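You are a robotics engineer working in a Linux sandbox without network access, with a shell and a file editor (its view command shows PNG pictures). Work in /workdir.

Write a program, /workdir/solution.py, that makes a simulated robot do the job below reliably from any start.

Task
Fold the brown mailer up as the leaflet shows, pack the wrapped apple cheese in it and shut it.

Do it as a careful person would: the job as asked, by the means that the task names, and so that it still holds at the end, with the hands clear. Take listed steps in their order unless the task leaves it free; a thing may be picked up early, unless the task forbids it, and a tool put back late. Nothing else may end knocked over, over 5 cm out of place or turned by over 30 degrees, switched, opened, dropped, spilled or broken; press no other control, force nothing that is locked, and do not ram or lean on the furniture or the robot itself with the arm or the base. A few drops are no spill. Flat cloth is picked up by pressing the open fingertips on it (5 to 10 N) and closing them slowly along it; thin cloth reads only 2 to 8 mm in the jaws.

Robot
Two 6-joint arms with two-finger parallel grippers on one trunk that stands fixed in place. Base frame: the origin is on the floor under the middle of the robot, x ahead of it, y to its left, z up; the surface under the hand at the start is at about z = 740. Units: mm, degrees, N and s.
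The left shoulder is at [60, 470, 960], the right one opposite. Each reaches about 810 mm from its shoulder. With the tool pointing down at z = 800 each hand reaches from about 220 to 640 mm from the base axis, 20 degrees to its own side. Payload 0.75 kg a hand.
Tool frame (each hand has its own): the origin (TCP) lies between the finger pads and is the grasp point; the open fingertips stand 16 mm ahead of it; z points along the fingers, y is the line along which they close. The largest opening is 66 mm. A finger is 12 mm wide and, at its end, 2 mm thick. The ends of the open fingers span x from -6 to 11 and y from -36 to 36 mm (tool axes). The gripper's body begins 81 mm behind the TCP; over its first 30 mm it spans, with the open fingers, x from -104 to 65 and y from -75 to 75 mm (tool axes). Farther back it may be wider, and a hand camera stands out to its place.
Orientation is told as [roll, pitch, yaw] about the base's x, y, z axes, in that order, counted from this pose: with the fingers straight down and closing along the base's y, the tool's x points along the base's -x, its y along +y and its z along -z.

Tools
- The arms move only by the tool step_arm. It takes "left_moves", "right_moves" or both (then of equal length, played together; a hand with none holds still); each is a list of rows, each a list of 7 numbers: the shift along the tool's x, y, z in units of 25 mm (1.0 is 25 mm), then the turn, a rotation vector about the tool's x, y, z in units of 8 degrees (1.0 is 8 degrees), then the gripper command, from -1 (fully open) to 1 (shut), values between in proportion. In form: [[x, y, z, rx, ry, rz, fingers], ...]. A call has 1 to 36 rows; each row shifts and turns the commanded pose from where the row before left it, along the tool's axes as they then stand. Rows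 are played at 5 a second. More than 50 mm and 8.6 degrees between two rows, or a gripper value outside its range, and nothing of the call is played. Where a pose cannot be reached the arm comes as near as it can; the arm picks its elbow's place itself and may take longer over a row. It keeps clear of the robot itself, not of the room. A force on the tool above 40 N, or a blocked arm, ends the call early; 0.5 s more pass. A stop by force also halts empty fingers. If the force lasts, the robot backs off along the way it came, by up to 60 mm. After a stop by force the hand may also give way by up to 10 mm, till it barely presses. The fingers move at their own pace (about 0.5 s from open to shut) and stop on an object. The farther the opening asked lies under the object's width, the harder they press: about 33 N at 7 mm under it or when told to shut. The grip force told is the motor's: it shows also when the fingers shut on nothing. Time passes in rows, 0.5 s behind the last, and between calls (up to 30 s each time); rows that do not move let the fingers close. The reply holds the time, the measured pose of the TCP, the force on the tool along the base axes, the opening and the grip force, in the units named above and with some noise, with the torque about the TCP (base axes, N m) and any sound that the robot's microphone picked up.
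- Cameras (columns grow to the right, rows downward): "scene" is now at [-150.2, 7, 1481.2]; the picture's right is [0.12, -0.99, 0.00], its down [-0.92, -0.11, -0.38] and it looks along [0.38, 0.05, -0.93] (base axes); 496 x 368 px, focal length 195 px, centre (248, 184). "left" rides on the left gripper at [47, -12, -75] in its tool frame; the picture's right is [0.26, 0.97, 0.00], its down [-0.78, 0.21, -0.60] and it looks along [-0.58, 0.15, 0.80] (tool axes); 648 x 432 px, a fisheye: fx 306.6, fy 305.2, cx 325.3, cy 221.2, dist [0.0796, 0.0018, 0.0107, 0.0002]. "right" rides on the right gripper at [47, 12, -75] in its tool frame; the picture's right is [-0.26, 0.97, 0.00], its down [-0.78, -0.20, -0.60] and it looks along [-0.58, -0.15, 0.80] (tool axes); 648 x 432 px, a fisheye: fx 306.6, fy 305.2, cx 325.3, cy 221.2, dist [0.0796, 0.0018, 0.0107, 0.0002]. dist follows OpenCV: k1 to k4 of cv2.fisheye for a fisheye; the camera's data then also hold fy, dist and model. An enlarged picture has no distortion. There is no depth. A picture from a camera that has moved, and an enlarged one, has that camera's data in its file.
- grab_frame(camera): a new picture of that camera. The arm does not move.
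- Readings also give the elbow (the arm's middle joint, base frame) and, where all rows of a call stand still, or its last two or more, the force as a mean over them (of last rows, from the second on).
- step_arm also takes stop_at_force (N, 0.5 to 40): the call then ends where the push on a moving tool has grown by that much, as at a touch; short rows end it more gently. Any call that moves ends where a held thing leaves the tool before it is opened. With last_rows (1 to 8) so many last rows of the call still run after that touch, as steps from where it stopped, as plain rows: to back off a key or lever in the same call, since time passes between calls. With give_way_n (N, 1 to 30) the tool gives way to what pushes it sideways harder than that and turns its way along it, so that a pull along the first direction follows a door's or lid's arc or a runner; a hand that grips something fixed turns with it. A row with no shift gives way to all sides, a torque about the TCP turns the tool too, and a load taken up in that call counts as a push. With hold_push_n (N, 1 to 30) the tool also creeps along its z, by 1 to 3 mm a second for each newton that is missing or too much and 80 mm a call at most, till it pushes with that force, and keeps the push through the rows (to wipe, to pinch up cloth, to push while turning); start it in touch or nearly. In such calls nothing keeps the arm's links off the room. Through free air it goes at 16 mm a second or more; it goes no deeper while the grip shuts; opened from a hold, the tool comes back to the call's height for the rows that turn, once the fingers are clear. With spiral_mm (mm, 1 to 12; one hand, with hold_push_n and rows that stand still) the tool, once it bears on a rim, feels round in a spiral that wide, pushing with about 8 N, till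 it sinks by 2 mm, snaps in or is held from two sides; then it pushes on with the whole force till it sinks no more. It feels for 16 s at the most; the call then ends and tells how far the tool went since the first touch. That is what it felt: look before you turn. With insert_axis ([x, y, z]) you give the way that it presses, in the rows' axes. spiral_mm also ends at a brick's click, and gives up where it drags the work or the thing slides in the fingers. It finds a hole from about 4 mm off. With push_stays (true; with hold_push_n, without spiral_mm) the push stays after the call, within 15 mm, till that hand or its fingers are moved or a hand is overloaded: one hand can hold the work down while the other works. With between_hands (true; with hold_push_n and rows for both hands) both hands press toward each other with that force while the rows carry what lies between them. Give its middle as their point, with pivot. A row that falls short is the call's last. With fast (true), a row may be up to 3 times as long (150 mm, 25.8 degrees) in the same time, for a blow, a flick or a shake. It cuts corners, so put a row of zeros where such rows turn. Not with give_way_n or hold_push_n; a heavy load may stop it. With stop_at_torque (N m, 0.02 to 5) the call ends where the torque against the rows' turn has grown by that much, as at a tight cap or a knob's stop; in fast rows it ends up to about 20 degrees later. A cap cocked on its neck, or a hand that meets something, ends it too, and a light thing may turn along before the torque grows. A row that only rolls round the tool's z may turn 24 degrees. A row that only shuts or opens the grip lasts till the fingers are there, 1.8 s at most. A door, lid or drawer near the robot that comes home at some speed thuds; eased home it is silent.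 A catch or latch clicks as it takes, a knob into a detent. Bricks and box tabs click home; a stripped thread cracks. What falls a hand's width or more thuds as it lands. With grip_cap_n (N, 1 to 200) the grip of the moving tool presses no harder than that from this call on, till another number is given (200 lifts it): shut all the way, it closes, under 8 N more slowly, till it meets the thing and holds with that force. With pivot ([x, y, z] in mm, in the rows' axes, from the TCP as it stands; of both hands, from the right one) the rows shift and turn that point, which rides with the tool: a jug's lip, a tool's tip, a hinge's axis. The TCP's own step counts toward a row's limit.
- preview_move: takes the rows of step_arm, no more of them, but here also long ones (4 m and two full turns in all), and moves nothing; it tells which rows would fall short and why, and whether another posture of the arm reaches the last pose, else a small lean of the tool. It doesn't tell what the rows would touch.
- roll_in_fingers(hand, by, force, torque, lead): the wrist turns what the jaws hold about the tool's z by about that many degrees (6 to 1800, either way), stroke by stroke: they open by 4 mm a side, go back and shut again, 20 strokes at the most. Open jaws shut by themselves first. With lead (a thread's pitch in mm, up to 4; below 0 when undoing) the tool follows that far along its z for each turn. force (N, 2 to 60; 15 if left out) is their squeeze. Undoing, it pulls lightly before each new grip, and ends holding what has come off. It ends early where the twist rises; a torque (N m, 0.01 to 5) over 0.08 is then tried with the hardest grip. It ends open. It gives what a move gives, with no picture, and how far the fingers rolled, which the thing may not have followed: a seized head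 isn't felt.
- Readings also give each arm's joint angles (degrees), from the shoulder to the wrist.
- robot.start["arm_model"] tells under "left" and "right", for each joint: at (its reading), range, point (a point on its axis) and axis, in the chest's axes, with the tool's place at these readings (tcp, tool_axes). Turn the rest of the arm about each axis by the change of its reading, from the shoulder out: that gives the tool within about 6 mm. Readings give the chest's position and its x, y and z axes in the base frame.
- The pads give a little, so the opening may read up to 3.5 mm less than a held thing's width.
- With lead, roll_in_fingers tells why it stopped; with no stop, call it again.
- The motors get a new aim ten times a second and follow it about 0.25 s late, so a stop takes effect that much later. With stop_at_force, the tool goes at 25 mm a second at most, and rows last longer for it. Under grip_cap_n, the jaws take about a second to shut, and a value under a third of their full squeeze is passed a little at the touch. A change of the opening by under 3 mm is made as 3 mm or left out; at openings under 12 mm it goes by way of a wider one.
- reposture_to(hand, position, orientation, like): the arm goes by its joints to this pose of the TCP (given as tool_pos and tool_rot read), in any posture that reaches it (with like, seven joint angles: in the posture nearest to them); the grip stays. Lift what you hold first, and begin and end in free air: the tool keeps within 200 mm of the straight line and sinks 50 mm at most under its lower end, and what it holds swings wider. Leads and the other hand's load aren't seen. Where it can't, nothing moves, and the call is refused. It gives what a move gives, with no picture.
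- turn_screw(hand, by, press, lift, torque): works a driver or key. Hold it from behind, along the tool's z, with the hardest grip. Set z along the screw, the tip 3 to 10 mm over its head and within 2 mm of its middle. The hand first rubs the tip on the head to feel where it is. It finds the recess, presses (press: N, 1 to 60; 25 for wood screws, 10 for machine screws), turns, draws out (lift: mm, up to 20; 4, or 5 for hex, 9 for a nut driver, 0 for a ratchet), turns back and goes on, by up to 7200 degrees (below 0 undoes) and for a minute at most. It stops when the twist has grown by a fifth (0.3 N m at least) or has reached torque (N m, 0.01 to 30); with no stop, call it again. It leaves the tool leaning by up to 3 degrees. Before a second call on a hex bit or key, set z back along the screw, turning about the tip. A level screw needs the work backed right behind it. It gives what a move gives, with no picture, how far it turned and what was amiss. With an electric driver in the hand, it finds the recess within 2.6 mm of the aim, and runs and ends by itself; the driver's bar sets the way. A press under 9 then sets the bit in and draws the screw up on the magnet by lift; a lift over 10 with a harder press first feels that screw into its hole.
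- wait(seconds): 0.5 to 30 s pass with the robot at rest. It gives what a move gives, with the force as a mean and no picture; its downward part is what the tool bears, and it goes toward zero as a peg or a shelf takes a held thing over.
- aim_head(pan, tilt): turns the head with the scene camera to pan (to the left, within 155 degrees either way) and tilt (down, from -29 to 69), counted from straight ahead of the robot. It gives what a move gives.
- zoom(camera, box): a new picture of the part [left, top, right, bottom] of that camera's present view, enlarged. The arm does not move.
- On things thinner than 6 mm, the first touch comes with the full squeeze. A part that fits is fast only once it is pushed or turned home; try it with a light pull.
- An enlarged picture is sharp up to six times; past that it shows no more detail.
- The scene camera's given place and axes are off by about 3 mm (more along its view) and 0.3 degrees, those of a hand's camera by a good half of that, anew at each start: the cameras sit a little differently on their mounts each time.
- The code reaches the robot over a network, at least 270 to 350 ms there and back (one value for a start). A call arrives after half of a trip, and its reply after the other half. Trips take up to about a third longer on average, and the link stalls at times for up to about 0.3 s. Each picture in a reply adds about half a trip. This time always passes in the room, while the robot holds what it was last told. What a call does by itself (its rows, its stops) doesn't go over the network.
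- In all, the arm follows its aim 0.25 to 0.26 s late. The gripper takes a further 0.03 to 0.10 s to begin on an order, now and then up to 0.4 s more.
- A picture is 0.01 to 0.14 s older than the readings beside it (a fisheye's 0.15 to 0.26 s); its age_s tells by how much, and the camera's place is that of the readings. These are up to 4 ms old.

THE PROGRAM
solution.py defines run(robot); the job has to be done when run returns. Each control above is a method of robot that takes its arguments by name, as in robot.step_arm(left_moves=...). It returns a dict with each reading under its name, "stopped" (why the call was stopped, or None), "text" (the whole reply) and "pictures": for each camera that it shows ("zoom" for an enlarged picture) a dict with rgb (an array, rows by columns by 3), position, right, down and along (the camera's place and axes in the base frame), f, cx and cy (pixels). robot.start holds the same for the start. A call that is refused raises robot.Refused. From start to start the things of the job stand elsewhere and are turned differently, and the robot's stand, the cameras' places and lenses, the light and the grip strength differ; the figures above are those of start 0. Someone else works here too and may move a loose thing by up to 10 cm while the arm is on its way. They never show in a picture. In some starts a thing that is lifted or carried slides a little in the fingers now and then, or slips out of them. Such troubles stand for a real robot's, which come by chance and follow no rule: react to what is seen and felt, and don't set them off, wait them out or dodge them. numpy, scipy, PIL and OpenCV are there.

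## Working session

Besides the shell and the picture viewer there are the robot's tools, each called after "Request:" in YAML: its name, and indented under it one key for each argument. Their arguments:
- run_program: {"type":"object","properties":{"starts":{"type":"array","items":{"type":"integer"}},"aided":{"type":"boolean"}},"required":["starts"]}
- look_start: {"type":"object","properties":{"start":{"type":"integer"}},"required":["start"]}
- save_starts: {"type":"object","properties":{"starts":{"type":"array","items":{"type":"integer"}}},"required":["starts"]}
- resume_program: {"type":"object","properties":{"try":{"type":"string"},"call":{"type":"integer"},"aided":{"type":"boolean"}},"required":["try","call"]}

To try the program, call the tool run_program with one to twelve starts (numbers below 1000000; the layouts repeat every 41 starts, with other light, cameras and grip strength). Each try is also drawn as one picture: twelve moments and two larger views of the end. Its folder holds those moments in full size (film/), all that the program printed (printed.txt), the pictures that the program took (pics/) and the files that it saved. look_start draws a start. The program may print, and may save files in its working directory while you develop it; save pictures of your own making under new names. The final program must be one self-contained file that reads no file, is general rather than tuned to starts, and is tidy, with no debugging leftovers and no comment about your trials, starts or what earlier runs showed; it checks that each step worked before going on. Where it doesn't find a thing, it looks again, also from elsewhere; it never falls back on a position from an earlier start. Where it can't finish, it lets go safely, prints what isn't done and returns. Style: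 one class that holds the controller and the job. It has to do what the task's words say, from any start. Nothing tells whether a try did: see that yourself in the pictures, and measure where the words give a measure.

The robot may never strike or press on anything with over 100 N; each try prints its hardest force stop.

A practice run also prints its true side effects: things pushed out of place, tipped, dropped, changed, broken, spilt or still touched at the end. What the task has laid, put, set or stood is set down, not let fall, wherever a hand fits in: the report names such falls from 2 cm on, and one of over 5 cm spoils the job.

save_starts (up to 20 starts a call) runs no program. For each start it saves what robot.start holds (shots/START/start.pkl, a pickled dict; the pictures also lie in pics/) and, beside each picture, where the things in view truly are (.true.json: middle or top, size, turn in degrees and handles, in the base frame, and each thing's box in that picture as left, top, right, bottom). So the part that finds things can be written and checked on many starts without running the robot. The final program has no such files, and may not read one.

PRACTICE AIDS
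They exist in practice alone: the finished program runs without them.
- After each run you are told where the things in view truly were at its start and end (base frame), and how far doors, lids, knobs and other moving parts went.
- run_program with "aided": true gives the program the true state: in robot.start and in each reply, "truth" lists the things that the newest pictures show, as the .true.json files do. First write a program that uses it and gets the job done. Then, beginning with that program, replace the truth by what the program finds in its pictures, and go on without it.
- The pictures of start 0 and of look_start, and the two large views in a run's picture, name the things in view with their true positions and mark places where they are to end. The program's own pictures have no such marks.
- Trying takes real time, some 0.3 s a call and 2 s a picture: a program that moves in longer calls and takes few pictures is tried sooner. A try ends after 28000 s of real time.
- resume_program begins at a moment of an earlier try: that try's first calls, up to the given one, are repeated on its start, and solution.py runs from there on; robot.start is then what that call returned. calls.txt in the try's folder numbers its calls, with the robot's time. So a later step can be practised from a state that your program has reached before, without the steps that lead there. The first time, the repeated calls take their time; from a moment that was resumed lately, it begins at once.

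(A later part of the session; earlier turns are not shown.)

```bash
cd /workdir && sed -n 860,1280p core.py
```

```text
    def look(self):
        """Takes stock of the mailer and, until it is packed, of the cheese; the lid is also seen from the side."""
        free, other_views = self.loose_folds(), []
        if self.packed:
            self.stand_by(LEFT)
            self.move({RIGHT: [self.at(RIGHT, (-10, 165, 245), aim(-90, 76), OPEN, free=True)]}, pace=45)
            other_views.append(self.hand_view(RIGHT)[0])
            self.stand_by(RIGHT)
        view = (self.see_mailer(free, other_views)
                or self.search('mailer', lambda: self.see_mailer(free, other_views, reach=2.2)))
        if self.angle('lid') < 15 and all(map(self.wall_stands, HAND)):
            self.packed = shows_cheese_inside(view, self.mailer)
        if not self.packed:
            self.find_cheese()

    def hand_view(self, side):
        """A hand's picture, with the camera placed as the calibration has it, and its mount on the tool."""
        view = make_view(self.call('grab_frame', camera=HAND[side])['pictures'][HAND[side]])
        point, axes = self.read_pose(side)
        mount = (view['eye'] - point) @ axes, axes.T @ view['axes']
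        eye, axes = self.camera_pose(side, self.read_joints(side), mount, self.calibration[side])
        return {**view, 'eye': eye, 'axes': axes}, mount

    def camera_pose(self, side, joints, mount, calibration):
        """Place and axes of a hand's camera."""
        point, axes = self.true_pose(side, joints, calibration)
        return point + axes @ (mount[0] + calibration[9:]), axes @ mount[1]

    def sight(self, side):
        """Finds from the blank in a hand's picture where that hand truly is, and refits the arm's calibration."""
        view, mount = self.hand_view(side)
        about, span = self.true_pose(side)[0], 12 + 45 / (1 + len(self.sightings[side]))
        change, information, agree, found = fit_camera(view, self.mailer, about, vec(10, 10, 10, 4, 4, 4), span)
        if agree < 60 or agree < 0.8 * found:
            return False
        seen = shifted(view, about, change)
        spread = np.linalg.inv(information) + np.diag(vec(0.7, 0.7, 0.7, 0.15, 0.15, 0.15) ** 2)
        self.sightings[side].append((self.read_joints(side), mount, seen['eye'], seen['axes'], about - view['eye'],
                                     np.linalg.inv(np.linalg.cholesky(spread))))
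        self.calibration[side] = least_squares(lambda values: self.sighting_errors(side, values),
                                               self.calibration[side], loss='soft_l1', f_scale=2).x
        return True

    def sighting_errors(self, side, calibration):
        """How far a calibration is from zero and from explaining each sighting."""
        errors = [calibration / CALIBRATION_SPREAD]
        for joints, mount, seen_eye, seen_axes, lever, weight in self.sightings[side]:
            eye, axes = self.camera_pose(side, joints, mount, calibration)
            rotation = axes @ seen_axes.T
            errors.append(weight @ np.r_[eye - seen_eye + rotation @ lever - lever, turn_of(rotation)])
        return np.concatenate(errors)

    # ------------------------------------------------------------ common moves

    def reaches(self, side, goal):
        return arm_joints(side, goal['point'] - self.calibration[side][6:9], goal['axes']) is not None

    def idle(self, side):
        """Where a hand waits out of the view: far to the side or, once the folding has begun, beside the mailer."""
        if self.work_place:
            return self.at(side, *STANDBY, OPEN, free=True, place=self.work_place)
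        return self.at(side, (280, 470, 200), aim(0, 90), OPEN, free=True, place=ROBOT)

    def press(self, points, axes, force, opening=0, finger=0):
        """Sets fingertips down, each hand on its point of the card, and presses there; tells where they stand."""
        def go(rise, push, pace=25):
            self.move({side: [self.at(side, point + vec(0, 0, rise), axes[side], opening, finger, (0, 0, -push))]
                       for side, point in points.items()}, pace)

        points = {side: vec(*point, 2 * HALF + 6.5 * abs(axes[side][2, 0])) for side, point in points.items()}
        go(5, 0)
        self.settle(*points)
        go(0, 6, 4)
        for side in points:
            points[side] = self.fingertip(side, finger)
            goal = self.at(side, points[side], axes[side], opening, finger)
            self.joints[side] = self.joints_for(side, goal['point'], goal['axes'])
        go(0, force)
        excess = max(np.linalg.norm(self.read(side, 'contact_force')) for side in points) - 28
        if excess > 1:
            go(0, force - excess)
        return points

    def squeeze(self, sides, opening, cap=200):
        """Opens or shuts the fingers where the hands stand, pressing no harder than the cap."""
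        self.play({side: [(self.joints[side], opening, self.load[side])] for side in sides}, rest=3, grip_cap_n=cap)

    def lift(self, *sides, height=40, back=0):
        """Takes hands straight up, and back along their fingers."""
        poses = {side: self.true_pose(side) for side in sides}
        self.move({side: [{'point': point + share * (vec(0, 0, height) - back * axes[:, 2]), 'axes': axes,
                           'opening': self.opening[side], 'force': np.zeros(3), 'free': False} for share in (0.05, 1)]
                   for side, (point, axes) in poses.items()})

    # ------------------------------------------------------------ making room

    def get_ready(self):
        """Takes both hands out of the view and finds the blank, the cheese and the places to work at."""
        for side in HAND:
            goal = self.idle(side)
            self.reposture(side, goal['point'], goal['axes'])
        for pan in (GAZE['pan'], 30, -20):
            self.call('aim_head', pan=pan, tilt=GAZE['tilt'])
            if self.find_blank(level=True):
                break
        else:
            raise Stopped('the blank was not found')
        self.find_cheese()
        self.choose_places()
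        self.call('aim_head', **GAZE)

    def choose_places(self):
        """Where on the free table the blank is to lie, and where the cheese is to wait."""
        view = shifted(self.scene, *self.scene_error)
        cells = np.stack([MAP_X, MAP_Y, np.full_like(MAP_X, TABLE)], -1)
        free = table_map(view, 'table') > 0.5
        free |= first_hits(panel_frames(self.mailer), view['eye'], cells.reshape(-1, 3))[0].reshape(free.shape) >= 0
        free |= (abs(from_world(self.cheese, cells)[..., :2] - (12, 0)) < (88, 50)).all(-1)
        free = cv2.morphologyEx(free.astype(np.uint8), cv2.MORPH_CLOSE, np.ones((5, 5), np.uint8))
        room = cv2.erode(free, np.ones((int(160 / MAP_CELL), int(130 / MAP_CELL)), np.uint8)) > 0
        room &= (MAP_Y < -215) & (MAP_X < 610) & ((MAP_X > 570) | (MAP_Y < -420))
        if not room.any():
            raise Stopped('there is no room for the cheese')
        cell = np.unravel_index(np.where(room, np.hypot(MAP_X - 590, MAP_Y + 310), np.inf).argmin(), room.shape)
        self.waiting = {'x': MAP_X[cell], 'y': MAP_Y[cell], 'heading': 0.0}

    def sight_from_afar(self, side):
        """A first calibration of a hand, from wherever it can see the blank."""
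        shoulder = JOINT_STEPS[0, :2] * (1, -side)
        way = vec(self.mailer['x'] + 40, self.mailer['y']) - shoulder
        place = {**self.mailer, 'heading': np.degrees(np.arctan2(way[1], way[0]))}
        for offset in range(60, 400, 30):
            goal = self.at(side, (-offset, 0, 150), aim(0, 80), OPEN, free=True, place=place)
            if self.reaches(side, goal):
                self.move({side: [goal]}, pace=45)
                if self.find_blank() and self.sight(side):
                    return
        raise Stopped(f'the {HAND[side]} hand does not see the blank')

    def grasp_cheese(self):
        """Looks at the cheese from just above until it lies as expected, takes it by its long sides; gives the grip."""
        for _ in range(5):
            place = {**self.cheese, 'heading': (self.cheese['heading'] + 60) % 180 - 60}
            grip = aim(0, np.interp(place['x'], (220, 310), (108, 80)))
            self.move({RIGHT: [self.at(RIGHT, (0, 0, 110), grip, OPEN, free=True, place=place),
                               self.at(RIGHT, (0, 0, 55), grip, OPEN, place=place)]}, pace=35)
            self.settle(RIGHT)
            view = self.hand_view(RIGHT)[0]
            seen, agree = fit_cheese(view, place, 40)
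            if agree < 30:
                self.lift(RIGHT, height=100)
                self.move({RIGHT: [self.idle(RIGHT)]}, pace=45)
                self.find_cheese()
                continue
            self.cheese = seen
            if distance(seen, place) > 20:
                continue
            self.move({RIGHT: [self.at(RIGHT, (0, 0, 42), grip, OPEN, place=seen)]})
            self.settle(RIGHT, within=1.2)
            self.move({RIGHT: [self.at(RIGHT, (0, 0, CHEESE_HOLD), grip, OPEN, place=seen)]}, pace=10)
            self.squeeze([RIGHT], 0, GENTLE)
            if self.holds_cheese():
                return grip
            self.squeeze([RIGHT], OPEN)
            self.lift(RIGHT, height=70)
        raise Stopped('the cheese could not be taken')

    def holds_cheese(self):
        return abs(self.read(RIGHT, 'width') - CHEESE[1]) < 7

    def clear_cheese(self):
        """Moves the cheese, close over the table, to where it is out of the way of the folding."""
        if not self.sightings[RIGHT]:
            self.sight_from_afar(RIGHT)
        grip, start = self.grasp_cheese(), self.cheese
        corner = {**start, 'y': min(start['y'], self.waiting['y']), 'heading': 0}
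        self.move({RIGHT: [self.at(RIGHT, (0, 0, CHEESE_HOLD + height), grip, force=(0, 0, 2.5), place=place)
                           for place, height in ((start, 10), (corner, 10), (self.waiting, 10))]},
                  pace=20, carrying=True)
        self.move({RIGHT: [self.at(RIGHT, (0, 0, CHEESE_HOLD - 1), grip, place=self.waiting)]}, pace=5)
        self.squeeze([RIGHT], OPEN)
        self.cheese = self.waiting
        self.lift(RIGHT, height=70)
        self.move({RIGHT: [self.idle(RIGHT)]}, pace=45)
        self.find_cheese()

    def sliding_axes(self, points):
        """Two hands lean apart; a single one trails behind its way."""
        lean = -40 if len(points) == 2 else 40
        return {side: turn(0, 0, -side * self.mailer['heading'] * 0.7) @ aim(lean, 81, lean) for side in points}

    def slide(self, points, axes, stations):
        """Draws the mailer over the table, by way of these places, with the fingertips that press on it."""
        last = self.mailer
        for station in stations:
            start, end = (vec(*map(place.get, PLACE)) for place in (last, station))
            for values in np.linspace(start, end, 2 + int(np.linalg.norm((end - start) * (1, 1, 2.4)) / 70))[1:]:
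                place, ways = dict(zip(PLACE, values)), {}
                for side, point in points.items():
                    point[2] = self.fingertip(side)[2]
                    way = from_world(place, to_world(last, point, side), side) - point
                    force = -5 * way / max(np.linalg.norm(way), 8) - (0, 0, 10)
                    ways[side] = [self.at(side, point, axes[side], force=force, place=stage) for stage in (last, place)]
                self.move(ways, pace=15)
                last = place
        self.mailer = {**self.mailer, **last}
        self.lift(*points, height=115 - min(point[2] for point in points.values()))

    def place_blank(self):
        """Draws the blank to the middle with the left hand and squares it up with both."""
        for _ in range(7):
            self.find_blank()
            off = distance(self.mailer, FLAT_PLACE)
            if off < 14 and abs(self.mailer['heading']) < 3:
                return
            if off > 90:
                ahead = max(np.clip(80 + self.mailer['heading'], 55, 115), min(350 - self.mailer['x'], 150))
                points = {LEFT: (ahead, 10)}
            else:
                points = {side: (np.clip(side * self.mailer['heading'] * 3, 0, 95), 130) for side in HAND}
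            self.move({side: [self.at(side, (*point, 110), self.sliding_axes(points)[side], OPEN, free=True)]
                       for side, point in points.items()}, pace=45)
            before = self.mailer
            self.find_blank()
            if distance(self.mailer, before) > 10 or not all([self.sight(side) for side in points]):
                continue
            axes, nearer = self.sliding_axes(points), {**self.mailer, 'x': FLAT_PLACE['x'] + 15}
            self.move({side: [self.at(side, (*point, 28), axes[side])] for side, point in points.items()})
            self.slide(self.press(points, axes, 10), axes,
                       [FLAT_PLACE] if len(points) == 2 else [nearer, {**nearer, 'y': FLAT_PLACE['y']}])
        raise Stopped('the blank could not be laid in the middle')

    def calibrate(self):
        """Shows the blank to both hands in the postures that they will work in."""
        for point, axes in (((0, 140, 100), aim(-90, 85, -90)), ((0, 150, 70), aim(-90, 60, -90)),
                            ((0, 230, 60), aim(-90, 40, -90)), ((120, 170, 80), aim(-75, 45, -100)),
                            ((-10, 150, 110), aim(-20, 75, 10))):
            self.move({side: [self.at(side, point, axes, OPEN, free=True)] for side in HAND}, pace=40)
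            self.find_blank()
            for side in HAND:
                self.sight(side)
        if min(map(len, self.sightings.values())) < 4:
            raise Stopped('the hands could not be calibrated')
        ahead = max(self.true_pose(side)[0][0] - self.read_pose(side)[0][0] for side in HAND)
        self.work_place = {'x': WORK_X + max(ahead, -4), 'y': 0.0, 'heading': 0.0}
        self.stand_by()

    # ------------------------------------------------------------ folding

    def angle(self, name, side=None):
        """The angle of a fold as last seen; 0 is flat."""
        return self.mailer.get(f'{HAND[side]} {name}' if side else name, 0)

    def expect(self, side=None, **angles):
        """Notes the angles that a step should have left; the next look starts from them."""
        self.mailer = {**self.mailer, **{f'{HAND[side]} {name}' if side else name: angles[name] for name in angles}}

    def stand_by(self, *sides):
        self.move({side: [self.at(side, *STANDBY, OPEN, free=True)] for side in sides or HAND}, pace=45)

    def recover(self):
        """After a stop: lets go, draws both hands back and up, and makes their commands known again."""
        for side in HAND:
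            with suppress(Stopped):
                self.reposture(side, *self.read_pose(side))
            width = self.read(side, 'width')
            self.opening[side] = min(width + 14, OPEN) if width > 1 else 0
        self.play({side: [(self.joints[side], self.opening[side], self.load[side])] for side in HAND},
                  rest=3, grip_cap_n=200)
        for side in sorted(HAND, key=lambda side: -self.true_pose(side)[0][2]):
            for height, back in ((9, 3), (3, 25), (0, 30), (35, 0), (35, 0), (35, 0)):
                with suppress(Stopped):
                    if self.true_pose(side)[0][2] < TABLE + (220 if back else 150):
                        self.lift(side, height=height, back=back)
            goal = self.idle(side)
            self.reposture(side, goal['point'], goal['axes'])

    def hold(self, side, point, dip, opening, force=18):
        """Holds the mailer down with two fingertips; tells where they stand."""
        axes = aim(-90, dip)
        self.move({side: [self.at(side, (point[0], point[1] + 40, 85), axes, opening, free=True),
                          self.at(side, (*point, 25), axes, opening)]}, pace=40)
        return self.press({side: point}, {side: axes}, force, opening)[side]

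    def let_go(self, side):
        """Takes a hand that holds the mailer down away to the side."""
        self.lift(side, height=30)
        point = self.fingertip(side)
        self.move({side: [self.at(side, point + vec(0, 30, 50), aim(-90, 55), self.opening[side]),
                          self.at(side, *STANDBY, OPEN, free=True)]}, pace=40)

    def crease(self, side, heel, outward, upright):
        """Lifts a flat flap: one fingertip presses by its crease, the other grips its edge, and the hand tips over."""
        outward, peak = vec(*outward, 0), 45
        finger = -int(np.sign(upright[:, 1] @ outward))
        press, grip = CREASE_FORCES[self.repeats % len(CREASE_FORCES)]

        def tipped(by):
            return turn(*by * np.cross(outward, (0, 0, 1))) @ upright

        def tip_over(*angles):
            width = self.read(side, 'width')
            self.move({side: [{**self.at(side, heel, tipped(by), width, finger, (0, 0, -press)), 'opening': 0}
                              for by in angles]}, pace=10)

        self.move({side: [self.at(side, (*heel, 70), tipped(-1.9), OPEN, finger, free=True)]}, pace=40)
        for tries_left in (2, 1, 0):
            self.press({side: heel}, {side: tipped(-1.9)}, press, OPEN, finger)
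            self.squeeze([side], 0, grip)
            miss = self.read(side, 'width') - FLAP_SPAN
            if abs(miss) < 4.2 or not tries_left:
                break
            self.squeeze([side], OPEN)
            self.lift(side, height=10)
            if miss > -14:
                heel = heel + outward[:2] * np.clip(miss, -5, 3)
        heel = self.fingertip(side, finger)
        tip_over(-1.9, -1.9, -1.2, -0.7, 0, 1, 3, 7)
        if self.read(side, 'width') > 52:
            while peak > 30 and not self.reaches(side, self.at(side, heel, tipped(peak + 3), 57, finger)):
                peak -= 2
            tip_over(20, peak, peak, peak)
            if self.read(side, 'width') > 52:
                tip_over(20)
        if self.read(side, 'width') > 20:
            self.squeeze([side], OPEN)
        self.lift(side, height=70)
        self.stand_by(side)

    def crease_inner_wall(self, side):
        self.crease(side, (0, 169), (0, 1), aim(0, 90))

    def crease_back_ear(self):
        self.crease(LEFT, (88, 92), (0, 1), aim(0, 83))

    def crease_front_wall(self):
        self.crease(LEFT, (-64, 76), (-1, 0), aim(-90, 90))

    def raise_back_wall(self):
        """Takes the left back ear by its faces, lifts the back wall by it and leaves the ear straight."""
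        def grip(wall, ear, opening=0, back=0):
            angles = {'back': wall, 'left back ear': ear}
            return self.by_faces(LEFT, 'left back ear', (97, 122), angles, aim(-128, 0, -90), opening, back)

        def under(*point):
            return self.at(LEFT, point, aim(-115, 30, -90), OPEN, 1)

        self.hold(RIGHT, (-24, 20), 52, 50)
        self.move({LEFT: [approach(under(114, 175, 45)), under(112, 166, 9)]}, pace=35)
        self.settle(LEFT)
        self.move({LEFT: [under(106, 148, 8), under(97, 122, 8), grip(0, 39, 8)]}, pace=8)
        self.squeeze([LEFT], 0)
        self.move({LEFT: [grip(wall, np.interp(wall, (20, 90), (39, 8))) for wall in np.linspace(0, 90, 12)]},
                  pace=12, rest=20)
        self.move({LEFT: [grip(*angles) for angles in ((88, -5), (80, -18), (68, -18), (54, -5))]}, pace=14)
        self.squeeze([LEFT], 20)
        self.move({LEFT: [grip(54, -5, 20, 60)]})
        self.expect(LEFT, **{'back ear': 0})
        self.stand_by(LEFT)
        self.let_go(RIGHT)

    def behind_lid(self, angle, inset=72):
        """The shut fingertips behind the lid, just above its crease, with the back wall at this angle."""
        axes = aim(np.interp(angle, (45, 90, 150), (-90, -110, -100)), np.interp(angle, (45, 100, 150), (18, 16, 36)),
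                   np.interp(angle, (45, 100), (-35, 0)))
        return self.against(LEFT, 'lid', (np.interp(angle, (70, 130), (150, 138)), inset), {'back': angle}, axes)

    def overbend_back_wall(self):
        """Bends the back wall far over, so that it springs back to upright."""
        first = self.angle('back') - 12
        self.hold(RIGHT, (-12, 152), 46, 62, 24)
        self.move({LEFT: [approach(self.behind_lid(first + 5, 190)), self.behind_lid(first, 160)]}, pace=40)
        self.move({LEFT: [self.behind_lid(first, 112), self.behind_lid(first + 10)]}, pace=12)
        self.swing(LEFT, self.behind_lid, first + 10, peak=156, last=88, push=6, dwell=20)
        self.move({LEFT: [self.behind_lid(72), self.behind_lid(72, 180)]})
        self.stand_by(LEFT)
        self.let_go(RIGHT)

    def behind_front_wall(self, angle, gap=0):
        """The outer finger's pad on the front wall's edge or, once the wall leans in, its tip on the wall's face."""
        axes = aim(-87, 62, 180)
        if angle >= 90:
            return self.against(LEFT, 'front', (-113.5, 68), {'front': angle}, axes, OPEN, 1, gap)
        edge = spot('front', (-124.5, 68, -HALF), {'front': angle})
        return self.at(LEFT, vec(edge[0] - gap, 68, max(edge[2] - 11, 6)), axes, OPEN, 1)

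    def overbend_front_wall(self):
        """Bends the front wall far over, so that it springs back to upright."""
        self.hold(RIGHT, (41, -5), 52, 22)
        first = self.angle('front')
        start = self.behind_front_wall(first, 9)
        self.move({LEFT: [approach(start, vec(0, 30, 70)), start]}, pace=35)
        self.settle(LEFT)
        self.move({LEFT: [{**self.behind_front_wall(first), 'force': vec(4, 0, 0)}]}, pace=6)
        self.swing(LEFT, self.behind_front_wall, first, peak=164, last=84, push=7, dwell=20, bias=vec(4, 0, 0))
        self.move({LEFT: [self.behind_front_wall(80, 10)]})
        self.lift(LEFT, height=60)
        self.stand_by(LEFT)
        self.let_go(RIGHT)

    def shift_mailer(self):
        """Draws the part-folded mailer to its place; each hand presses where the panels on its side leave room."""
        points, axes = {}, self.sliding_axes(HAND)
        for side in HAND:
            if self.wall_stands(side):
                axes[side] = aim(-90 if self.angle('wing', side) > 50 else -72, 52, -90)
                points[side] = self.hold_on_wall(side, 12, axes[side])
            elif self.angle('outer', side) > 10:
                points[side], axes[side] = self.hold_inside(side, 10, 18), INSIDE_AXES
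            elif self.angle('back') > 55 or self.angle('front') > 55:
                points[side], axes[side] = self.hold(side, (-8, 125), 58, 0, 11), aim(-90, 58)
            else:
                point = np.clip(300 - self.mailer['x'] + 2.3 * side * self.mailer['heading'], 0, 30), 132
                self.move({side: [self.at(side, (*point, 110), axes[side], free=True),
                                  self.at(side, (*point, 28), axes[side])]}, pace=40)
                points.update(self.press({side: point}, axes, 10))
        self.slide(points, axes, [self.due_place()])
        self.stand_by()

    def swing(self, side, pose, first, peak, last, push, dwell=1.5, bias=0):
```

```bash
cd /workdir && sed -n 1280,1670p core.py; cat harness.py; cat an.py
```

```text
    def swing(self, side, pose, first, peak, last, push, dwell=1.5, bias=0):
        """Bends a panel: the hand follows pose(angle) to the peak, or till it meets too much force, and eases back."""
        def stroke(start, end):
            way = []
            for angle in np.linspace(start, end, 2 + int(abs(end - start) / 7)):
                goal, ahead = pose(angle), pose(angle + 1)['tip']
                share = np.clip((angle - min(first, last) if end > start else angle - last) / (peak - last), 0, 1)
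                along = (ahead - goal['tip']) / np.linalg.norm(ahead - goal['tip'])
                way.append({**goal, 'force': share * push * along + (1 - share) * bias * (end > start), 'angle': angle})
            return way[1:]

        way = stroke(first, peak)
        while way:
            count = len(way) - 4 if len(way) < 8 else 4
            part, way = way[:max(count, 1)], way[max(count, 1):]
            self.move({side: part}, pace=12)
            if np.linalg.norm(self.read(side, 'contact_force')) > 23:
                break
        self.call('wait', seconds=dwell)
        self.move({side: stroke(part[-1]['angle'], min(last, part[-1]['angle'] - 25))}, pace=16)

    def against(self, side, panel, point, angles, axes, opening=0, finger=0, gap=0):
        """A waypoint that lays a fingertip on the outer face of a panel, at a point of the flat blank."""
        middle = spot(panel, (*point, 0), angles)
        normal = spot(panel, (*point, -1), angles) - middle
        return self.at(side, middle + normal * (HALF + gap + abs(normal @ axes) @ (6, 1.5, 0)), axes, opening, finger)

    def behind_ear(self, side, wall, angle, gap=0):
        """The shut fingertips behind an ear, high enough to clear the side wall; the ear's wall gives as it turns."""
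        ear, end = f'left {wall} ear', 1 if wall == 'back' else -1
        azimuth = np.interp(angle, (0, 70, 150), (-108, -82, -64)) if wall == 'back' else -75
        axes = aim(azimuth, np.interp(angle, (20, 75), (39, 45)), -90)
        lean = np.interp(angle, (0, 40, 135), (self.angle(wall), 90, 84 if wall == 'back' else 98))
        height = 78 + np.clip(self.angle('inner', side) - 15, 0, 18)
        return self.against(side, ear, (end * height, 137), {wall: lean, ear: angle}, axes, gap=gap)

    def fold_ear(self, side, wall):
        """Pushes one ear far in, so that it springs back to stand along the side."""
        first = self.angle(f'{wall} ear', side)
        start = self.behind_ear(side, wall, first, 22)
        self.move({side: [approach(start, -65 * start['axes'][:, 2]), start]}, pace=35)
        self.swing(side, lambda angle: self.behind_ear(side, wall, angle), first - 12,
                   peak=156 if wall == 'back' else 132, last=70, push=3, dwell=3)
        self.move({side: [self.at(side, (0, 175, 60), aim(-85, 45, -90))]})

    def fold_ears(self, side):
        """Turns in both ears of a side while the other hand holds the mailer."""
        self.hold(-side, (-8, 112), 54, 50)
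        for wall in ('back', 'front'):
            if self.angle(f'{wall} ear', side) < 68:
                self.fold_ear(side, wall)
        self.stand_by(side)
        self.let_go(-side)

    def under_side_wall(self, side, angle, gap=0):
        """The lower fingertip under the end of the side wall, with the outer wall at this angle."""
        angles = {'left outer': angle, 'left inner': self.angle('inner', side) + angle / 8}
        return self.against(side, 'left inner', (-10, 212), angles, aim(-90, 30 + angle / 15, -90), OPEN, 1, gap)

    def raise_side_wall(self, side):
        """Slips a finger under the creased end of a side wall and swings the wall up."""
        first = self.angle('outer', side)
        if first < 8:
            way = [self.at(side, point, aim(-90, 30, -90), OPEN, 1) for point in ((-10, 250, 40), (-10, 245, 8))]
        else:
            way = [self.under_side_wall(side, first, gap) for gap in (30, 12)]
        self.move({side: [approach(way[0]), way[1]]}, pace=35)
        self.settle(side)
        if first < 8:
            self.move({side: [self.at(side, (-10, 213, 7), aim(-90, 30, -90), OPEN, 1)]}, pace=12)
        self.swing(side, lambda angle: self.under_side_wall(side, angle), first - 2, peak=90, last=36, push=2)

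    def crease_wall_top(self, side):
        """Takes the side wall by its faces down to its top crease and overbends that crease."""
        def grip(outer, dip, opening=0, back=0, press=0):
            axes = aim(-90, dip, 90)
            point = spot('left outer', (-16, 161.4, 0), {'left outer': outer}) - back * axes[:, 2]
            return self.at(side, point, axes, opening, force=(0, 0, -press))

        self.move({side: [self.at(side, (-16, 235, 125), aim(-90, 45, -90), OPEN), approach(grip(42, 76, 56, 90))]},
                  pace=40)
        self.move({side: [grip(46, 76, 56, 12)]})
        self.settle(side)
        self.move({side: [grip(46, 76, 50, -0.7), grip(46, 76, 14, -0.7)]}, pace=10, rest=2)
        self.squeeze([side], 0, 7)
        self.squeeze([side], 0)
        self.move({side: [grip(36, 90, 0, -1), grip(20, 108, 0, 0, 2), grip(10, 122, 0, 0, 4)]}, pace=12, rest=12)
        self.move({side: [grip(38, 110, 0, 3)]}, pace=12)
        self.squeeze([side], 24)
        self.move({side: [grip(38, 110, 24, 100), self.at(side, (-16, 215, 150), aim(-90, 80, 90), 24)]}, pace=35)

    def over_side_wall(self, side, outer, rolled, gap=0):
        """The upper fingertip on the inner wall, the lower one backing the outer wall."""
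        top = np.interp(rolled, (20, 75, 130, 180), (0, 55, 85, 90))
        dip = np.interp(outer + rolled, (150, 185, 220, 239, 246, 254, 269), (37, 60, 77, 88, 95, 95, 91))
        angles = {'left outer': outer, 'left top': top, 'left inner': rolled - top}
        axes = aim(-90, dip, -90, WALL_LEAN)
        point = WALL_GRIP, np.interp(outer + rolled, (105, 158, 195), (197, 206, 215))
        behind = spot('left outer', (0, 120, -3), angles)
        normal = behind - spot('left outer', (0, 120, -2), angles)
        opening = (behind - spot('left inner', (*point, -2.5), angles)) @ normal / (axes[:, 1] @ normal)
        opening += np.interp(outer, (65, 82), (25, 0))
        return self.against(side, 'left inner', point, angles, axes, np.clip(opening, 0, OPEN), -1, gap)

    def astride(self, side, height, opening, press=0):
        """The fingers on either side of a standing side wall."""
        return self.at(side, (WALL_GRIP, 93, height), aim(-90, 90, -90, WALL_LEAN), opening, force=(0, 0, -press))

    def roll_side_wall(self, side):
        """Stands the outer wall up and rolls the inner one over the ears; the other hand makes way midway."""
        def roll(first, last):
            self.move({side: [self.over_side_wall(side, np.interp(angle, (90, 150), (84, 89)), angle)
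                              for angle in np.linspace(first, last, 2 + int((last - first) / 7))]}, pace=10)

        outer, rolled = self.angle('outer', side), self.angle('top', side) + self.angle('inner', side)
        start = self.over_side_wall(side, outer, rolled, 30)
        self.move({side: [approach(start, vec(0, 30 * side, 55)), start]}, pace=35)
        self.move({side: [self.over_side_wall(side, angle, rolled, gap)
                          for angle, gap in zip(np.linspace(outer, 84, 7), (4, 3, 2, 1, 0, 0, 0))]}, pace=14)
        roll(rolled, 130)
        self.leave_inside(-side)
        roll(130, 172)

    def latch_side_wall(self, side, clicks):
        """Squeezes the wall shut low down, then rubs its inner half down until the tabs click into their slots."""
        self.move({side: [self.astride(side, 22, 32)]}, pace=8)
        for height, grip, push in ((12, 10, 17), (16, 10, 21), (20, 14, 23)):
            self.move({side: [self.astride(side, height, 28)]}, pace=8)
            self.settle(side)
            self.squeeze([side], 0, 200)
            self.squeeze([side], 0, grip)
            self.move({side: [self.astride(side, 9, 0, push)]}, rest=3)
            self.move({side: [self.astride(side, self.fingertip(side)[2] + 1, 0)]})
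            self.squeeze([side], 24)
            if self.clicks > clicks:
                self.latched.add(side)
                self.expect(side, outer=90, top=85, inner=95, **{'front ear': 90, 'back ear': 90})
                self.expect(front=89, back=88.5)
                break
        self.lift(side, height=90)

    def leave_inside(self, side):
        """Takes a hand that holds the floor out of the box."""
        self.lift(side, height=3)
        self.move({side: [self.at(side, point, INSIDE_AXES) for point in ((-17, 50, 85), (-17, 170, 110))]}, pace=35)

    def fold_side_wall(self, side):
        """Stands a side wall up, rolls it over the ears and latches it, from wherever an earlier attempt left it."""
        clicks = self.clicks
        if not self.wall_stands(side):
            self.hold_inside(-side)
            if self.angle('top', side) < 30:
                self.raise_side_wall(side)
                self.crease_wall_top(side)
                self.see_mailer([f'{HAND[side]} {name}' for name in ('outer', 'top', 'inner')])
                if self.angle('top', side) < 30:
                    raise Stopped('the top of the wall is not creased')
            self.roll_side_wall(side)
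        else:
            self.move({side: [approach(self.astride(side, 130, 36)), self.astride(side, 70, 36)]}, pace=35)
        self.latch_side_wall(side, clicks)
        self.stand_by()

    def hold_inside(self, side, force=18, inset=32):
        """Holds the box down by its floor; tells where the fingertips stand."""
        self.move({side: [self.at(side, (-14, 120, 120), INSIDE_AXES, free=True),
                          self.at(side, (-17, inset, 85), INSIDE_AXES)]}, pace=40)
        return self.press({side: (-17, inset)}, {side: INSIDE_AXES}, force)[side]

    # ------------------------------------------------------------ packing and shutting

    def pack_cheese(self):
        """Carries the cheese low to the box, lifts it over the side wall and sets it down inside."""
        grip = self.grasp_cheese()
        level = turn(0, 0, -90) @ grip
        tilted = turn(0, -9, 0) @ level

        def holding(x, y, height, axes):
            return self.at(RIGHT, (x, y, CHEESE_HOLD + height), axes, force=(0, 0, 2.5))

        x, y, _ = self.fingertip(RIGHT)
        taken = turn(0, 0, self.mailer['heading'] - self.cheese['heading']) @ grip
        self.move({RIGHT: [holding(x, y, 14, taken), holding(x, max(y, 255), 14, taken), holding(-14, 255, 14, level),
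                           holding(-14, 215, 14, level)]}, pace=20, carrying=True)
        try:
            self.move({RIGHT: [holding(-14, 200, 88, tilted), holding(-14, 0, 88, tilted), holding(-1, 0, 60, tilted),
                               holding(0, 0, 20, tilted)]}, pace=20, carrying=True)
        except Stopped:
            if self.holds_cheese():
                self.reposture(RIGHT, *self.read_pose(RIGHT))
                self.move({RIGHT: [holding(*self.fingertip(RIGHT)[:2], 100, tilted), holding(-14, 215, 100, tilted),
                                   holding(-14, 215, 2, level)]}, pace=15)
            raise
        self.move({RIGHT: [self.at(RIGHT, (0, 0, CHEESE_HOLD + 3), tilted)]}, pace=5, rest=2)
        self.squeeze([RIGHT], 63, GENTLE)
        way_out = (-4, 0, 45), (-16, 0, 100), (-16, 190, 125)
        self.move({RIGHT: [self.at(RIGHT, point, tilted, 63) for point in way_out]})
        self.squeeze([RIGHT], OPEN)
        self.stand_by(RIGHT)

    def by_faces(self, side, panel, point, angles, axes, opening=0, back=0):
        """A waypoint with a panel between the fingers; point and axes are those in the flat blank."""
        frame, origin = panel_frame(panel, angles)
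        return self.at(side, frame @ (vec(*point, 0) - back * axes[:, 2]) + origin, frame @ axes, opening)

    def fold_wings(self):
        """Takes a wing in each hand, turns both in and leads them into the box, which half shuts the lid."""
        def grip(side, lid, share, opening, back):
            wing = share * 90 + (1 - share) * self.angle('wing', side)
            angles = {'back': self.angle('back'), 'lid': lid, 'left wing': wing}
            return self.by_faces(side, 'left wing', (205, 121), angles, aim(-170, 0, -90), opening, back)

        def both(lid, share, opening=0, back=0):
            return {side: [grip(side, *values, opening, back) for values in np.broadcast(lid, share)] for side in HAND}

        lid = self.angle('lid')
        self.move({side: [approach(way[0])] for side, way in both(lid, 0, 40, 75).items()}, pace=35)
        self.move(both(lid, 0, 40, 36))
        self.settle(*HAND)
        self.move(both(lid, 0, 40), pace=14)
        self.squeeze(HAND, 0)
        self.move(both(np.linspace(lid, min(lid, 8), 10), np.linspace(0, 1, 10)), pace=12)
        self.move(both(np.linspace(min(lid, 8), 61, 12), 1), pace=10, rest=10)
        self.squeeze(HAND, 16)
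        self.move(both(60, 0.98, 16, 48), pace=14)
        self.move({side: [self.at(side, (-70, 170, 110), aim(0, 40), 16),
                          self.at(side, (-50, 210, 130), aim(0, 70), 16)] for side in HAND}, pace=35)
        self.stand_by()

    def crease_tuck(self):
        """Takes the tuck flap by its faces, from the side, and bends it down."""
        def grip(lid, tuck, opening=0, back=0):
            angles = {'back': self.angle('back'), 'lid': lid, 'tuck': tuck}
            return self.by_faces(LEFT, 'tuck', (280, 67), angles, aim(-90, 0, 90), opening, back)

        first = self.angle('lid'), self.angle('tuck')
        self.move({LEFT: [approach(grip(*first, 40, 110)), grip(*first, 40, 40)]}, pace=35)
        self.settle(LEFT)
        self.move({LEFT: [grip(*first, 40)]}, pace=14)
        self.squeeze([LEFT], 0)
        self.move({LEFT: [grip(*angles) for angles in np.linspace(first, (42, 94), 10)]}, pace=12, rest=12)
        self.move({LEFT: [grip(*angles) for angles in np.linspace((42, 94), (36, 52), 5)]}, pace=12)
        self.squeeze([LEFT], 16)
        self.move({LEFT: [grip(36, 52, 16, 70)]})
        self.expect(lid=38, tuck=48)

    def over_lid(self, lid, tuck, gap=0, press=0):
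        """One fingertip on the lid and the other on the tuck flap, astride their crease."""
        angles = {'back': self.angle('back'), 'lid': lid, 'tuck': tuck}
        upper = spot('lid', (226, 32, -HALF - 4 - gap), angles)
        lower = spot('tuck', (np.interp(lid, (56, 70), (283, 272)), 32, -HALF - 5 - gap), angles)
        span = upper - lower
        axes = turn(0, -np.degrees(np.arctan2(span[2], span[0])), 0) @ aim(-90, 30, 180)
        return self.at(LEFT, (upper + lower) / 2, turn(0, 0, -8) @ axes, min(np.linalg.norm(span), OPEN),
                       force=(np.interp(tuck, (60, 115), (0, 3)), 0, -press))

    def hold_on_wall(self, side, force, axes):
        """Holds the box down with shut fingertips on top of its side wall; tells where they stand."""
        def on_wall(inset, height, press=0):
            return self.at(side, (-5, inset, height), axes, force=(0, 0, -press))

        self.move({side: [approach(on_wall(135, 105))]}, pace=35)
        for inset in (93.5, 91):
            self.move({side: [on_wall(inset + 8, 84), on_wall(inset, 75)]}, pace=14)
            self.settle(side, within=1.2)
            self.move({side: [on_wall(inset, 68, 6), on_wall(inset, 68, force)]}, pace=4)
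            if self.fingertip(side)[2] > 61:
                return self.fingertip(side)
        raise Stopped('the box is not held')

    def shut_lid(self):
        """Bends the tuck flap in behind the front wall and presses the lid home."""
        def follow(start, end, press, rest=0):
            way = [self.over_lid(*angles, press=press) for angles in np.linspace(start, end, 6)]
            self.move({LEFT: way}, pace=8, rest=rest)

        lid, tuck = self.angle('lid'), min(self.angle('tuck'), 48)
        start = self.over_lid(lid, tuck, 12) if lid < 62 else self.over_lid(77, 0, 16)
        self.hold_on_wall(RIGHT, 17, aim(-90, 52, -90))
        self.move({LEFT: [approach(start, -50 * start['axes'][:, 2]), start]}, pace=35)
        self.settle(LEFT)
        if lid < 62:
            follow((lid, tuck), (54, 60), 0)
            follow((54, 60), (54, 121), 1)
            follow((54, 121), (70, 120), 3)
            follow((70, 90), (77, 0), 5)
        follow((77, 0), (93, 0), 9, rest=10)
        self.lift(*HAND, height=50)
        self.stand_by()

    # ------------------------------------------------------------ the order of the work

    def rolled(self, side):
        """How far the inner wall is turned from the outer one."""
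        return self.angle('top', side) + self.angle('inner', side)

    def wall_stands(self, side):
        return self.packed or side in self.latched or self.angle('outer', side) > 80 and self.rolled(side) > 160

    def wings_are_in(self):
        """A wing cannot pass through a side wall, so under a lowered lid any wing that hangs down is inside."""
        return min(self.angle('wing', side) for side in HAND) > np.interp(self.angle('lid'), (30, 62), (75, 30))

    def due_place(self):
        return FLAT_PLACE if self.angle('back') < 24 else self.work_place

    def out_of_place(self):
        """Whether the mailer lies too far from where both hands can work on it."""
        place = self.due_place()
        off = self.mailer['x'] - place['x'], self.mailer['y'] - place['y'], self.mailer['heading']
        return max(-off[0] / 12, off[0] / 18, abs(off[1]) / 24, abs(off[2]) / 6) > self.slack

    def folding_step(self):
        """The step that is due on the way from the flat blank to the packed box."""
        angle = self.angle
        open_sides = [side for side in (RIGHT, LEFT) if not self.wall_stands(side)
                      or side not in self.latched and self.attempts['fold_side_wall', side] < 2]
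        for side in open_sides:
            if angle('outer', side) + self.rolled(side) < 9:
                return 'crease_inner_wall', side
        if angle('back') < 24:
            return ('raise_back_wall',) if angle('back ear', LEFT) + 0.8 * angle('back') > 11 else ('crease_back_ear',)
        if angle('back') < 55 and angle('front') < 85 - 4 * self.attempts['overbend_front_wall',]:
            return ('overbend_front_wall',) if angle('front') > 11 else ('crease_front_wall',)
        if not self.attempts['fold_ears', LEFT] and angle('back') < 88 - 5 * self.attempts['overbend_back_wall',]:
            return 'overbend_back_wall',
        for side in open_sides[::-1]:
            if angle('outer', side) < 10 and min(angle('front ear', side), angle('back ear', side)) < 68:
                return 'fold_ears', side
        return ('fold_side_wall', open_sides[0]) if open_sides else ('pack_cheese',)

    def shutting_step(self):
        """The step that is due once the box is packed; None when it is shut."""
        if not self.wings_are_in():
            return 'fold_wings',
        if self.angle('tuck') < (32 if self.angle('lid') < 62 else 72):
            return 'crease_tuck',
        return ('shut_lid',) if self.angle('back') + self.angle('lid') < 177 else None

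    def next_step(self):
        """The step that is due, judged by what was last seen, with its arguments; None once the job is done."""
        if not self.waiting:
            return 'get_ready',
        if not self.packed and self.cheese['x'] < 545 and distance(self.cheese, self.waiting) > 35:
            return 'clear_cheese',
        if not self.work_place:
            return ('place_blank',) if self.out_of_place() else ('calibrate',)
        step = self.shutting_step() if self.packed else self.folding_step()
        wings_in_the_way = not self.wings_are_in() and min(self.angle('wing', side) for side in HAND) > 25
        return ('shift_mailer',) if step and self.out_of_place() and not wings_in_the_way else step

    def do(self, name, *arguments):
        """Does one step, comes clear if it is cut short, and looks at what it has left."""
        self.slack = 2 if self.packed else 1
        try:
            getattr(self, name)(*arguments)
        except Stopped as problem:
            if 'reach' in str(problem):
                self.slack = 0.5
            print(f"{name.replace('_', ' ')} was cut short: {problem}")
            self.recover()
        if self.work_place:
            self.look()

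    def run(self):
        """Does the steps that are due until the job is done, or lets go and tells what is left."""
        step = self.next_step()
        try:
            while step:
                self.repeats = self.attempts[step]
                if self.repeats >= (12 if step[0] == 'shift_mailer' else 6):
                    raise Stopped('it failed again and again')
                self.attempts[step] += 1
                self.do(*step)
                step = self.next_step()
        except (Stopped, ValueError, cv2.error) as problem:
            with suppress(Stopped):
                self.recover()
            print(f"Not done: {step[0].replace('_', ' ')} and all that follows it ({problem}).")
        else:
            print('The mailer is folded and shut, with the cheese in it.')


def run(robot):
    MailerJob(robot).run()
import sys,pickle,glob,builtins,traceback,time
import numpy as np, core
from core import *
np.set_printoptions(precision=1,suppress=True,linewidth=200)
_f=[]
def log(*a):
    if not _f: _f.append(open('log.txt','w'))
    builtins.print(*[f'{x:.1f}' if isinstance(x,(float,np.floating)) else {k:round(float(v),1) if isinstance(v,(float,np.floating)) else v for k,v in x.items()} if isinstance(x,dict) else x for x in a],file=_f[0],flush=True)
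core.print=log
class Dev(MailerJob):
    def __init__(s,robot,run=None):
        s.n=0; s.truth={}; s.rec=[]
        if run is None: super().__init__(robot)
        else:
            snaps=[pickle.load(open(f,'rb')) for f in glob.glob(f'/workdir/runs/{run}/snap*.pkl')]
            sn=min(snaps,key=lambda x:abs(x['readings']['time_s']-robot.start.get('time_s',x['readings']['time_s'])))
            s.__dict__.update(sn); s.robot=robot; s.rec=[]; s.until=None; log('resumed at call',s.n,s.readings['time_s'],robot.start.get('time_s'))
        s.note(robot.start)
    def note(s,r):
        for t in r.get('truth') or []: s.truth[t['name'].replace('brown mailer','').strip() or 'base']=t
    def call(s,tool,**a):
        s.n+=1; r=super().call(tool,**a); s.note(r)
        if tool=='zoom': s.last_zoom=r['pictures']['zoom']
        if tool in('step_arm','reposture_to'):
            extra=[l[:170] for l in r['text'].split('\n') if l.strip() and not l.startswith(('left_','right_','time_s','chest','head pan','truth')) and 'joints allow' not in l and 'stops so far' not in l]
            if r['stopped'] or extra: log('   !',s.n,r['stopped'] or extra)
        return r
    def snap(s,name):
        s.call('wait',seconds=0.5)
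        d={k:v for k,v in s.__dict__.items() if k not in('robot','rec')}; d['readings']={k:v for k,v in s.readings.items() if k!='pictures'}
        pickle.dump(d,open(f'snap{s.n}.pkl','wb')); log(f'== {name}: call {s.n} t {s.readings["time_s"]}',*[s.mailer[k] for k in('x','y','heading')])
    def sight(s,side):
        b=s.true_pose(side); ok=super().sight(side); a=s.true_pose(side)
        ok and len(s.sightings[side])>1 or log('sight',HAND[side],ok,a[0]-b[0],s.calibration[side]); return ok
    def say(s,side,finger=0,*more):
        m=s.true_pose(side,s.joints[side])[0]
        log(s.n,HAND[side][0],'tip',s.fingertip(side,finger),'err',s.true_pose(side)[0]-m,'F',s.read(side,'contact_force'),'w',s.read(side,'width'),*more)
    def shot(s,P=(20,0,40),size=420):
        v=s.zoom(to_world(s.mailer,vec(*P)),size); s.angles(); return v
    def angles(s):
        b=s.truth.get('base')
        if b: log('   ang',s.n,{k.replace(' wall','').replace('left ','L').replace('right ','R'):round(t['now']) for k,t in s.truth.items() if 'now' in t and abs(t['now'])>1.5 and 'switch' not in k}.__repr__().replace("'",''),b['centre'],b['yaw']+90,b['tilt'])
    def true_state(s):
        b=s.truth['base']; m={'x':b['centre'][0],'y':b['centre'][1],'heading':b['yaw']+90}
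        for k,t in s.truth.items():
            if 'now' in t and 'switch' not in k: m[k.replace('wall top','top').replace(' wall','').replace('lid wing','wing').replace(' flap','')]=t['now']
        return m
    def move(s,ways,pace=25,*a,**k):
        try: super().move(ways,pace,*a,**k)
        finally:
            if pace<20 or a or k:
                for side in ways: s.say(side,1,s.fingertip(side,-1),sys._getframe(1).f_code.co_name)
    def squeeze(s,sides,opening,cap=200):
        super().squeeze(sides,opening,cap)
        for side in sides: s.say(side,1,s.fingertip(side,-1),'squeeze',opening,s.read(side,'grip_force'))
    def press(s,points,*a,**k):
        r=super().press(points,*a,**k)
        for side in points: s.say(side,0,'pressed')
        return r
    def see_cheese(s):
        b=s.cheese; ok=super().see_cheese()
        if not ok or b is None or distance(b,s.cheese)>5: log('  seen cheese',ok,s.cheese)
        return ok
    def closeup(s,side,P,half=90):
        v=s.hand_view(side)[0]; c=np.clip(project(v,to_world(s.mailer,vec(*P))),(half,half*.67),(648-half,432-half*.67))
        s.call('zoom',camera=HAND[side],box=[int(x) for x in np.r_[c-(half,half*.67),c+(half,half*.67)]])
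    def see_mailer(s,*a,**k):
        prev=s.mailer
        try: return super().see_mailer(*a,**k)
        finally:
            if 'base' in s.truth:
                s.angles(); m=s.true_state(); pickle.dump((s.last_zoom,s.scene_error,prev,m,a[0],list(a[1]) if len(a)>1 else []),open(f'look{s.n}.pkl','wb'))
                if not hasattr(s,'bias'): s.bias={k:s.mailer[k]-m[k] for k in'xy'}
                m={**m,**{k:m[k]+s.bias[k] for k in'xy'}}
                bad={k:f'{m.get(k,0):.0f}>{v:.0f}' for k,v in s.mailer.items() if abs(v-m.get(k,0))>(3 if k in('x','y') else 1.5 if k=='heading' else 12 if 'wing' in k or 'ear' in k or 'top' in k or 'inner' in k else 6) and not('ear' in k and m.get(k.split()[0]+' outer',0)>84)}
                if bad: log('   MISREAD',s.n,bad)
            else: log('   saw',s.n,{k.replace('left ','L').replace('right ','R'):round(v) for k,v in s.mailer.items() if abs(v)>3}.__repr__().replace("'",''))
    def do(s,name,*a):
        log('>>',name,*a[:1])
        super().do(name,*a); s.snap(name)
        if s.until==name: raise SystemExit
    until=None; step=do
def guard(f):
    def run(robot):
        try: f(robot)
        except SystemExit: pass
        except Exception: log(traceback.format_exc()[-900:])
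    return run
_refine=core.refine
def refine(v,m):
    r=_refine(v,m)
    if r[1]<0.7: log('  seen mailer',r[1]*100)
    return r
core.refine=refine
"""anomalies per run: python3 an.py RUN"""
import sys,re,glob
from collections import Counter
for r in sorted(glob.glob(f'runs/{sys.argv[1]}_*')):
    txt=open(r+'/log.txt').read(); L=txt.split('>> '); pos=None; out=[]; n=Counter()
    for b in L[1:]:
        name=b.split('\n')[0]; m=re.search(r'== .*? call (\d+) t [\d.]+ (.*)',b); n[name]+=1
        if not m: out.append(name+' ENDS '+b[-200:].replace('\n',' ')); continue
        p=[float(x) for x in m[2].split()]; e=[]
        if n[name]>1: e.append('again')
        if name.startswith('crease') and 'tuck' not in name:
            w=re.findall(r' w ([\d.]+) .*(?:squeeze 0|tip_over)',b)
            if len(w)!=4 or float(w[-1])<52: e.append('w'+'/'.join(str(round(float(x))) for x in w))
        if pos and not name.startswith(('shift','place','clear','calib','get')):
            d=[round(a-c) for a,c in zip(p,pos)]
            if max(map(abs,d))>7 or abs(d[2])>3: e.append(str(d).replace(' ',''))
        F=[(sum(float(v)**2 for v in x.split())**.5) for x in re.findall(r' F \[(.*?)\]',b)]
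        if F and max(F)>35.5: e.append(f'F{max(F):.0f}')
        e+=['nocheese']*b.count('seen cheese False')
        e+=[x[:70] for x in re.findall(r'cut short: (.*)',b)]+[x.replace("'",'') for x in re.findall(r'MISREAD \d+ (.*)',b) if not re.fullmatch(r"{'right wing': '8.>9.'}",x)]+re.findall(r'seen mailer [\d.]+',b)[:3]
        e+=[x[:60] for x in re.findall(r'! \d+ (.*)',b) if 'click' not in x and 'held thing' not in x and 'passed its limit' not in x]
        if name.startswith('fold_side'):
            c=' '.join(re.findall('heard: .*',b)).count('click'); k=len(re.findall(r'tip.* w (?:2[2-5])\.\d \[',b))
            if c!=2: e.append(f'{c} clicks')
        if e and e!=['again'] or e and not name.startswith(('place','clear')): out.append(f"{name.replace('overbend_','o').replace('_wall','').replace('fold_','')}#{m[1]} "+' '.join(e))
        pos=p
    print(r[5:],'; '.join(out),'|',txt.strip().split('\n')[-1][:60])
```

```bash
cd /workdir && cat cs.py && python3 cs.py 2>&1 | tail -50; ls runs | tail -20
```

```text
import re,glob,collections
R=collections.defaultdict(list)
for r in sorted(glob.glob('runs/0[67]*_*')):
    try: txt=open(r+'/log.txt').read()
    except: continue
    if int(r[5:8])<69: continue
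    for b in txt.split('>> ')[1:]:
        name=b.split('\n')[0]
        if not name.startswith('crease') or 'tuck' in name: continue
        w=re.findall(r' w ([\d.]+) .*(squeeze 0|tip_over)',b); a=re.findall(r'ang \d+ (\{.*\})',b)
        key={'crease_inner_wall -1':'Rinner','crease_inner_wall 1':'Linner','crease_back_ear':'Lback ear','crease_front_wall':'front'}[name]
        m=re.search(key+r': (-?\d+)',a[-1]) if a else None
        sq=[round(float(x),1) for x,k in w if k!='tip_over']; tp=[round(float(x)) for x,k in w if k=='tip_over']
        R[key].append((sq[0] if sq else 0,'/'.join(map(str,sq))+('' if len(tp)==3 and tp[-1]>52 else str(tp))+'>'+(m[1] if m else '0')))
for k,v in R.items(): print(k,' '.join(x for _,x in sorted(v)))
Rinner []>15 []>15 []>15 []>15 []>16 []>18 []>18 []>18 []>19 []>19 []>19 []>19 []>21 []>21 []>6 55.5>15 56.3>15 56.8>15 57.5>15 57.7>16 58.1>18 58.1>18 58.2>18 58.2>21 58.3>18 58.7>20 59.0>18 59.8>18 59.8>20 60.6>20 60.8>20 61.4>18 61.4>19
Linner []>15 []>15 []>15 []>16 []>18 []>18 []>19 []>20 []>20 []>21 []>21 []>21 []>21 []>21 []>31 57.0>15 57.1>15 57.4>15 57.5>15 58.2>21 58.3>18 58.3>18 59.5>21 59.7>16 60.0>19 60.1>19 60.8>15 60.9>20 61.1>19 61.3>18 61.8>18 62.7>19 64.2/57.2>15
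Lback ear []>0 []>16 []>16 []>19 []>19 []>20 []>20 []>20 []>20 []>20 []>20 []>20 []>21 []>21 []>21 55.7>16 56.0>16 56.6>16 57.4>18 58.0>20 58.3>16 58.3>20 58.6>20 59.2>20 60.1>16 60.1>19 60.1>21 60.7>21 60.8>18 60.9>17 61.0>17 61.2>21 61.4>21
front []>0 []>0 []>0 []>0 []>0 []>14 []>15 []>16 []>16 []>18 []>19 []>19 []>20 []>20 []>20 []>20 []>21 []>22 []>5 52.5/59.2>18 54.1/60.7>15 54.1/61.4[61, 0]>4 54.5/59.8>16 56.2>18 56.3>15 56.4>15 56.8>18 56.8>20 56.8[56, 12]>5 58.1>18 58.1>20 58.3>16 58.6>17 58.7[59, 11]>0 58.8>19 59.0>17 59.4>20 60.3>19 60.3>20 60.7>12 63.7/52.1/49.5[34]>0
075_start19
075_start20
076_start21
076_start22
077_start23
077_start25
077_start26
077_start27
077_start28
077_start30
078_start31
078_start32
078_start33
078_start34
078_start35
078_start36
079_start32
080_start32
081_start32
082_start32
```

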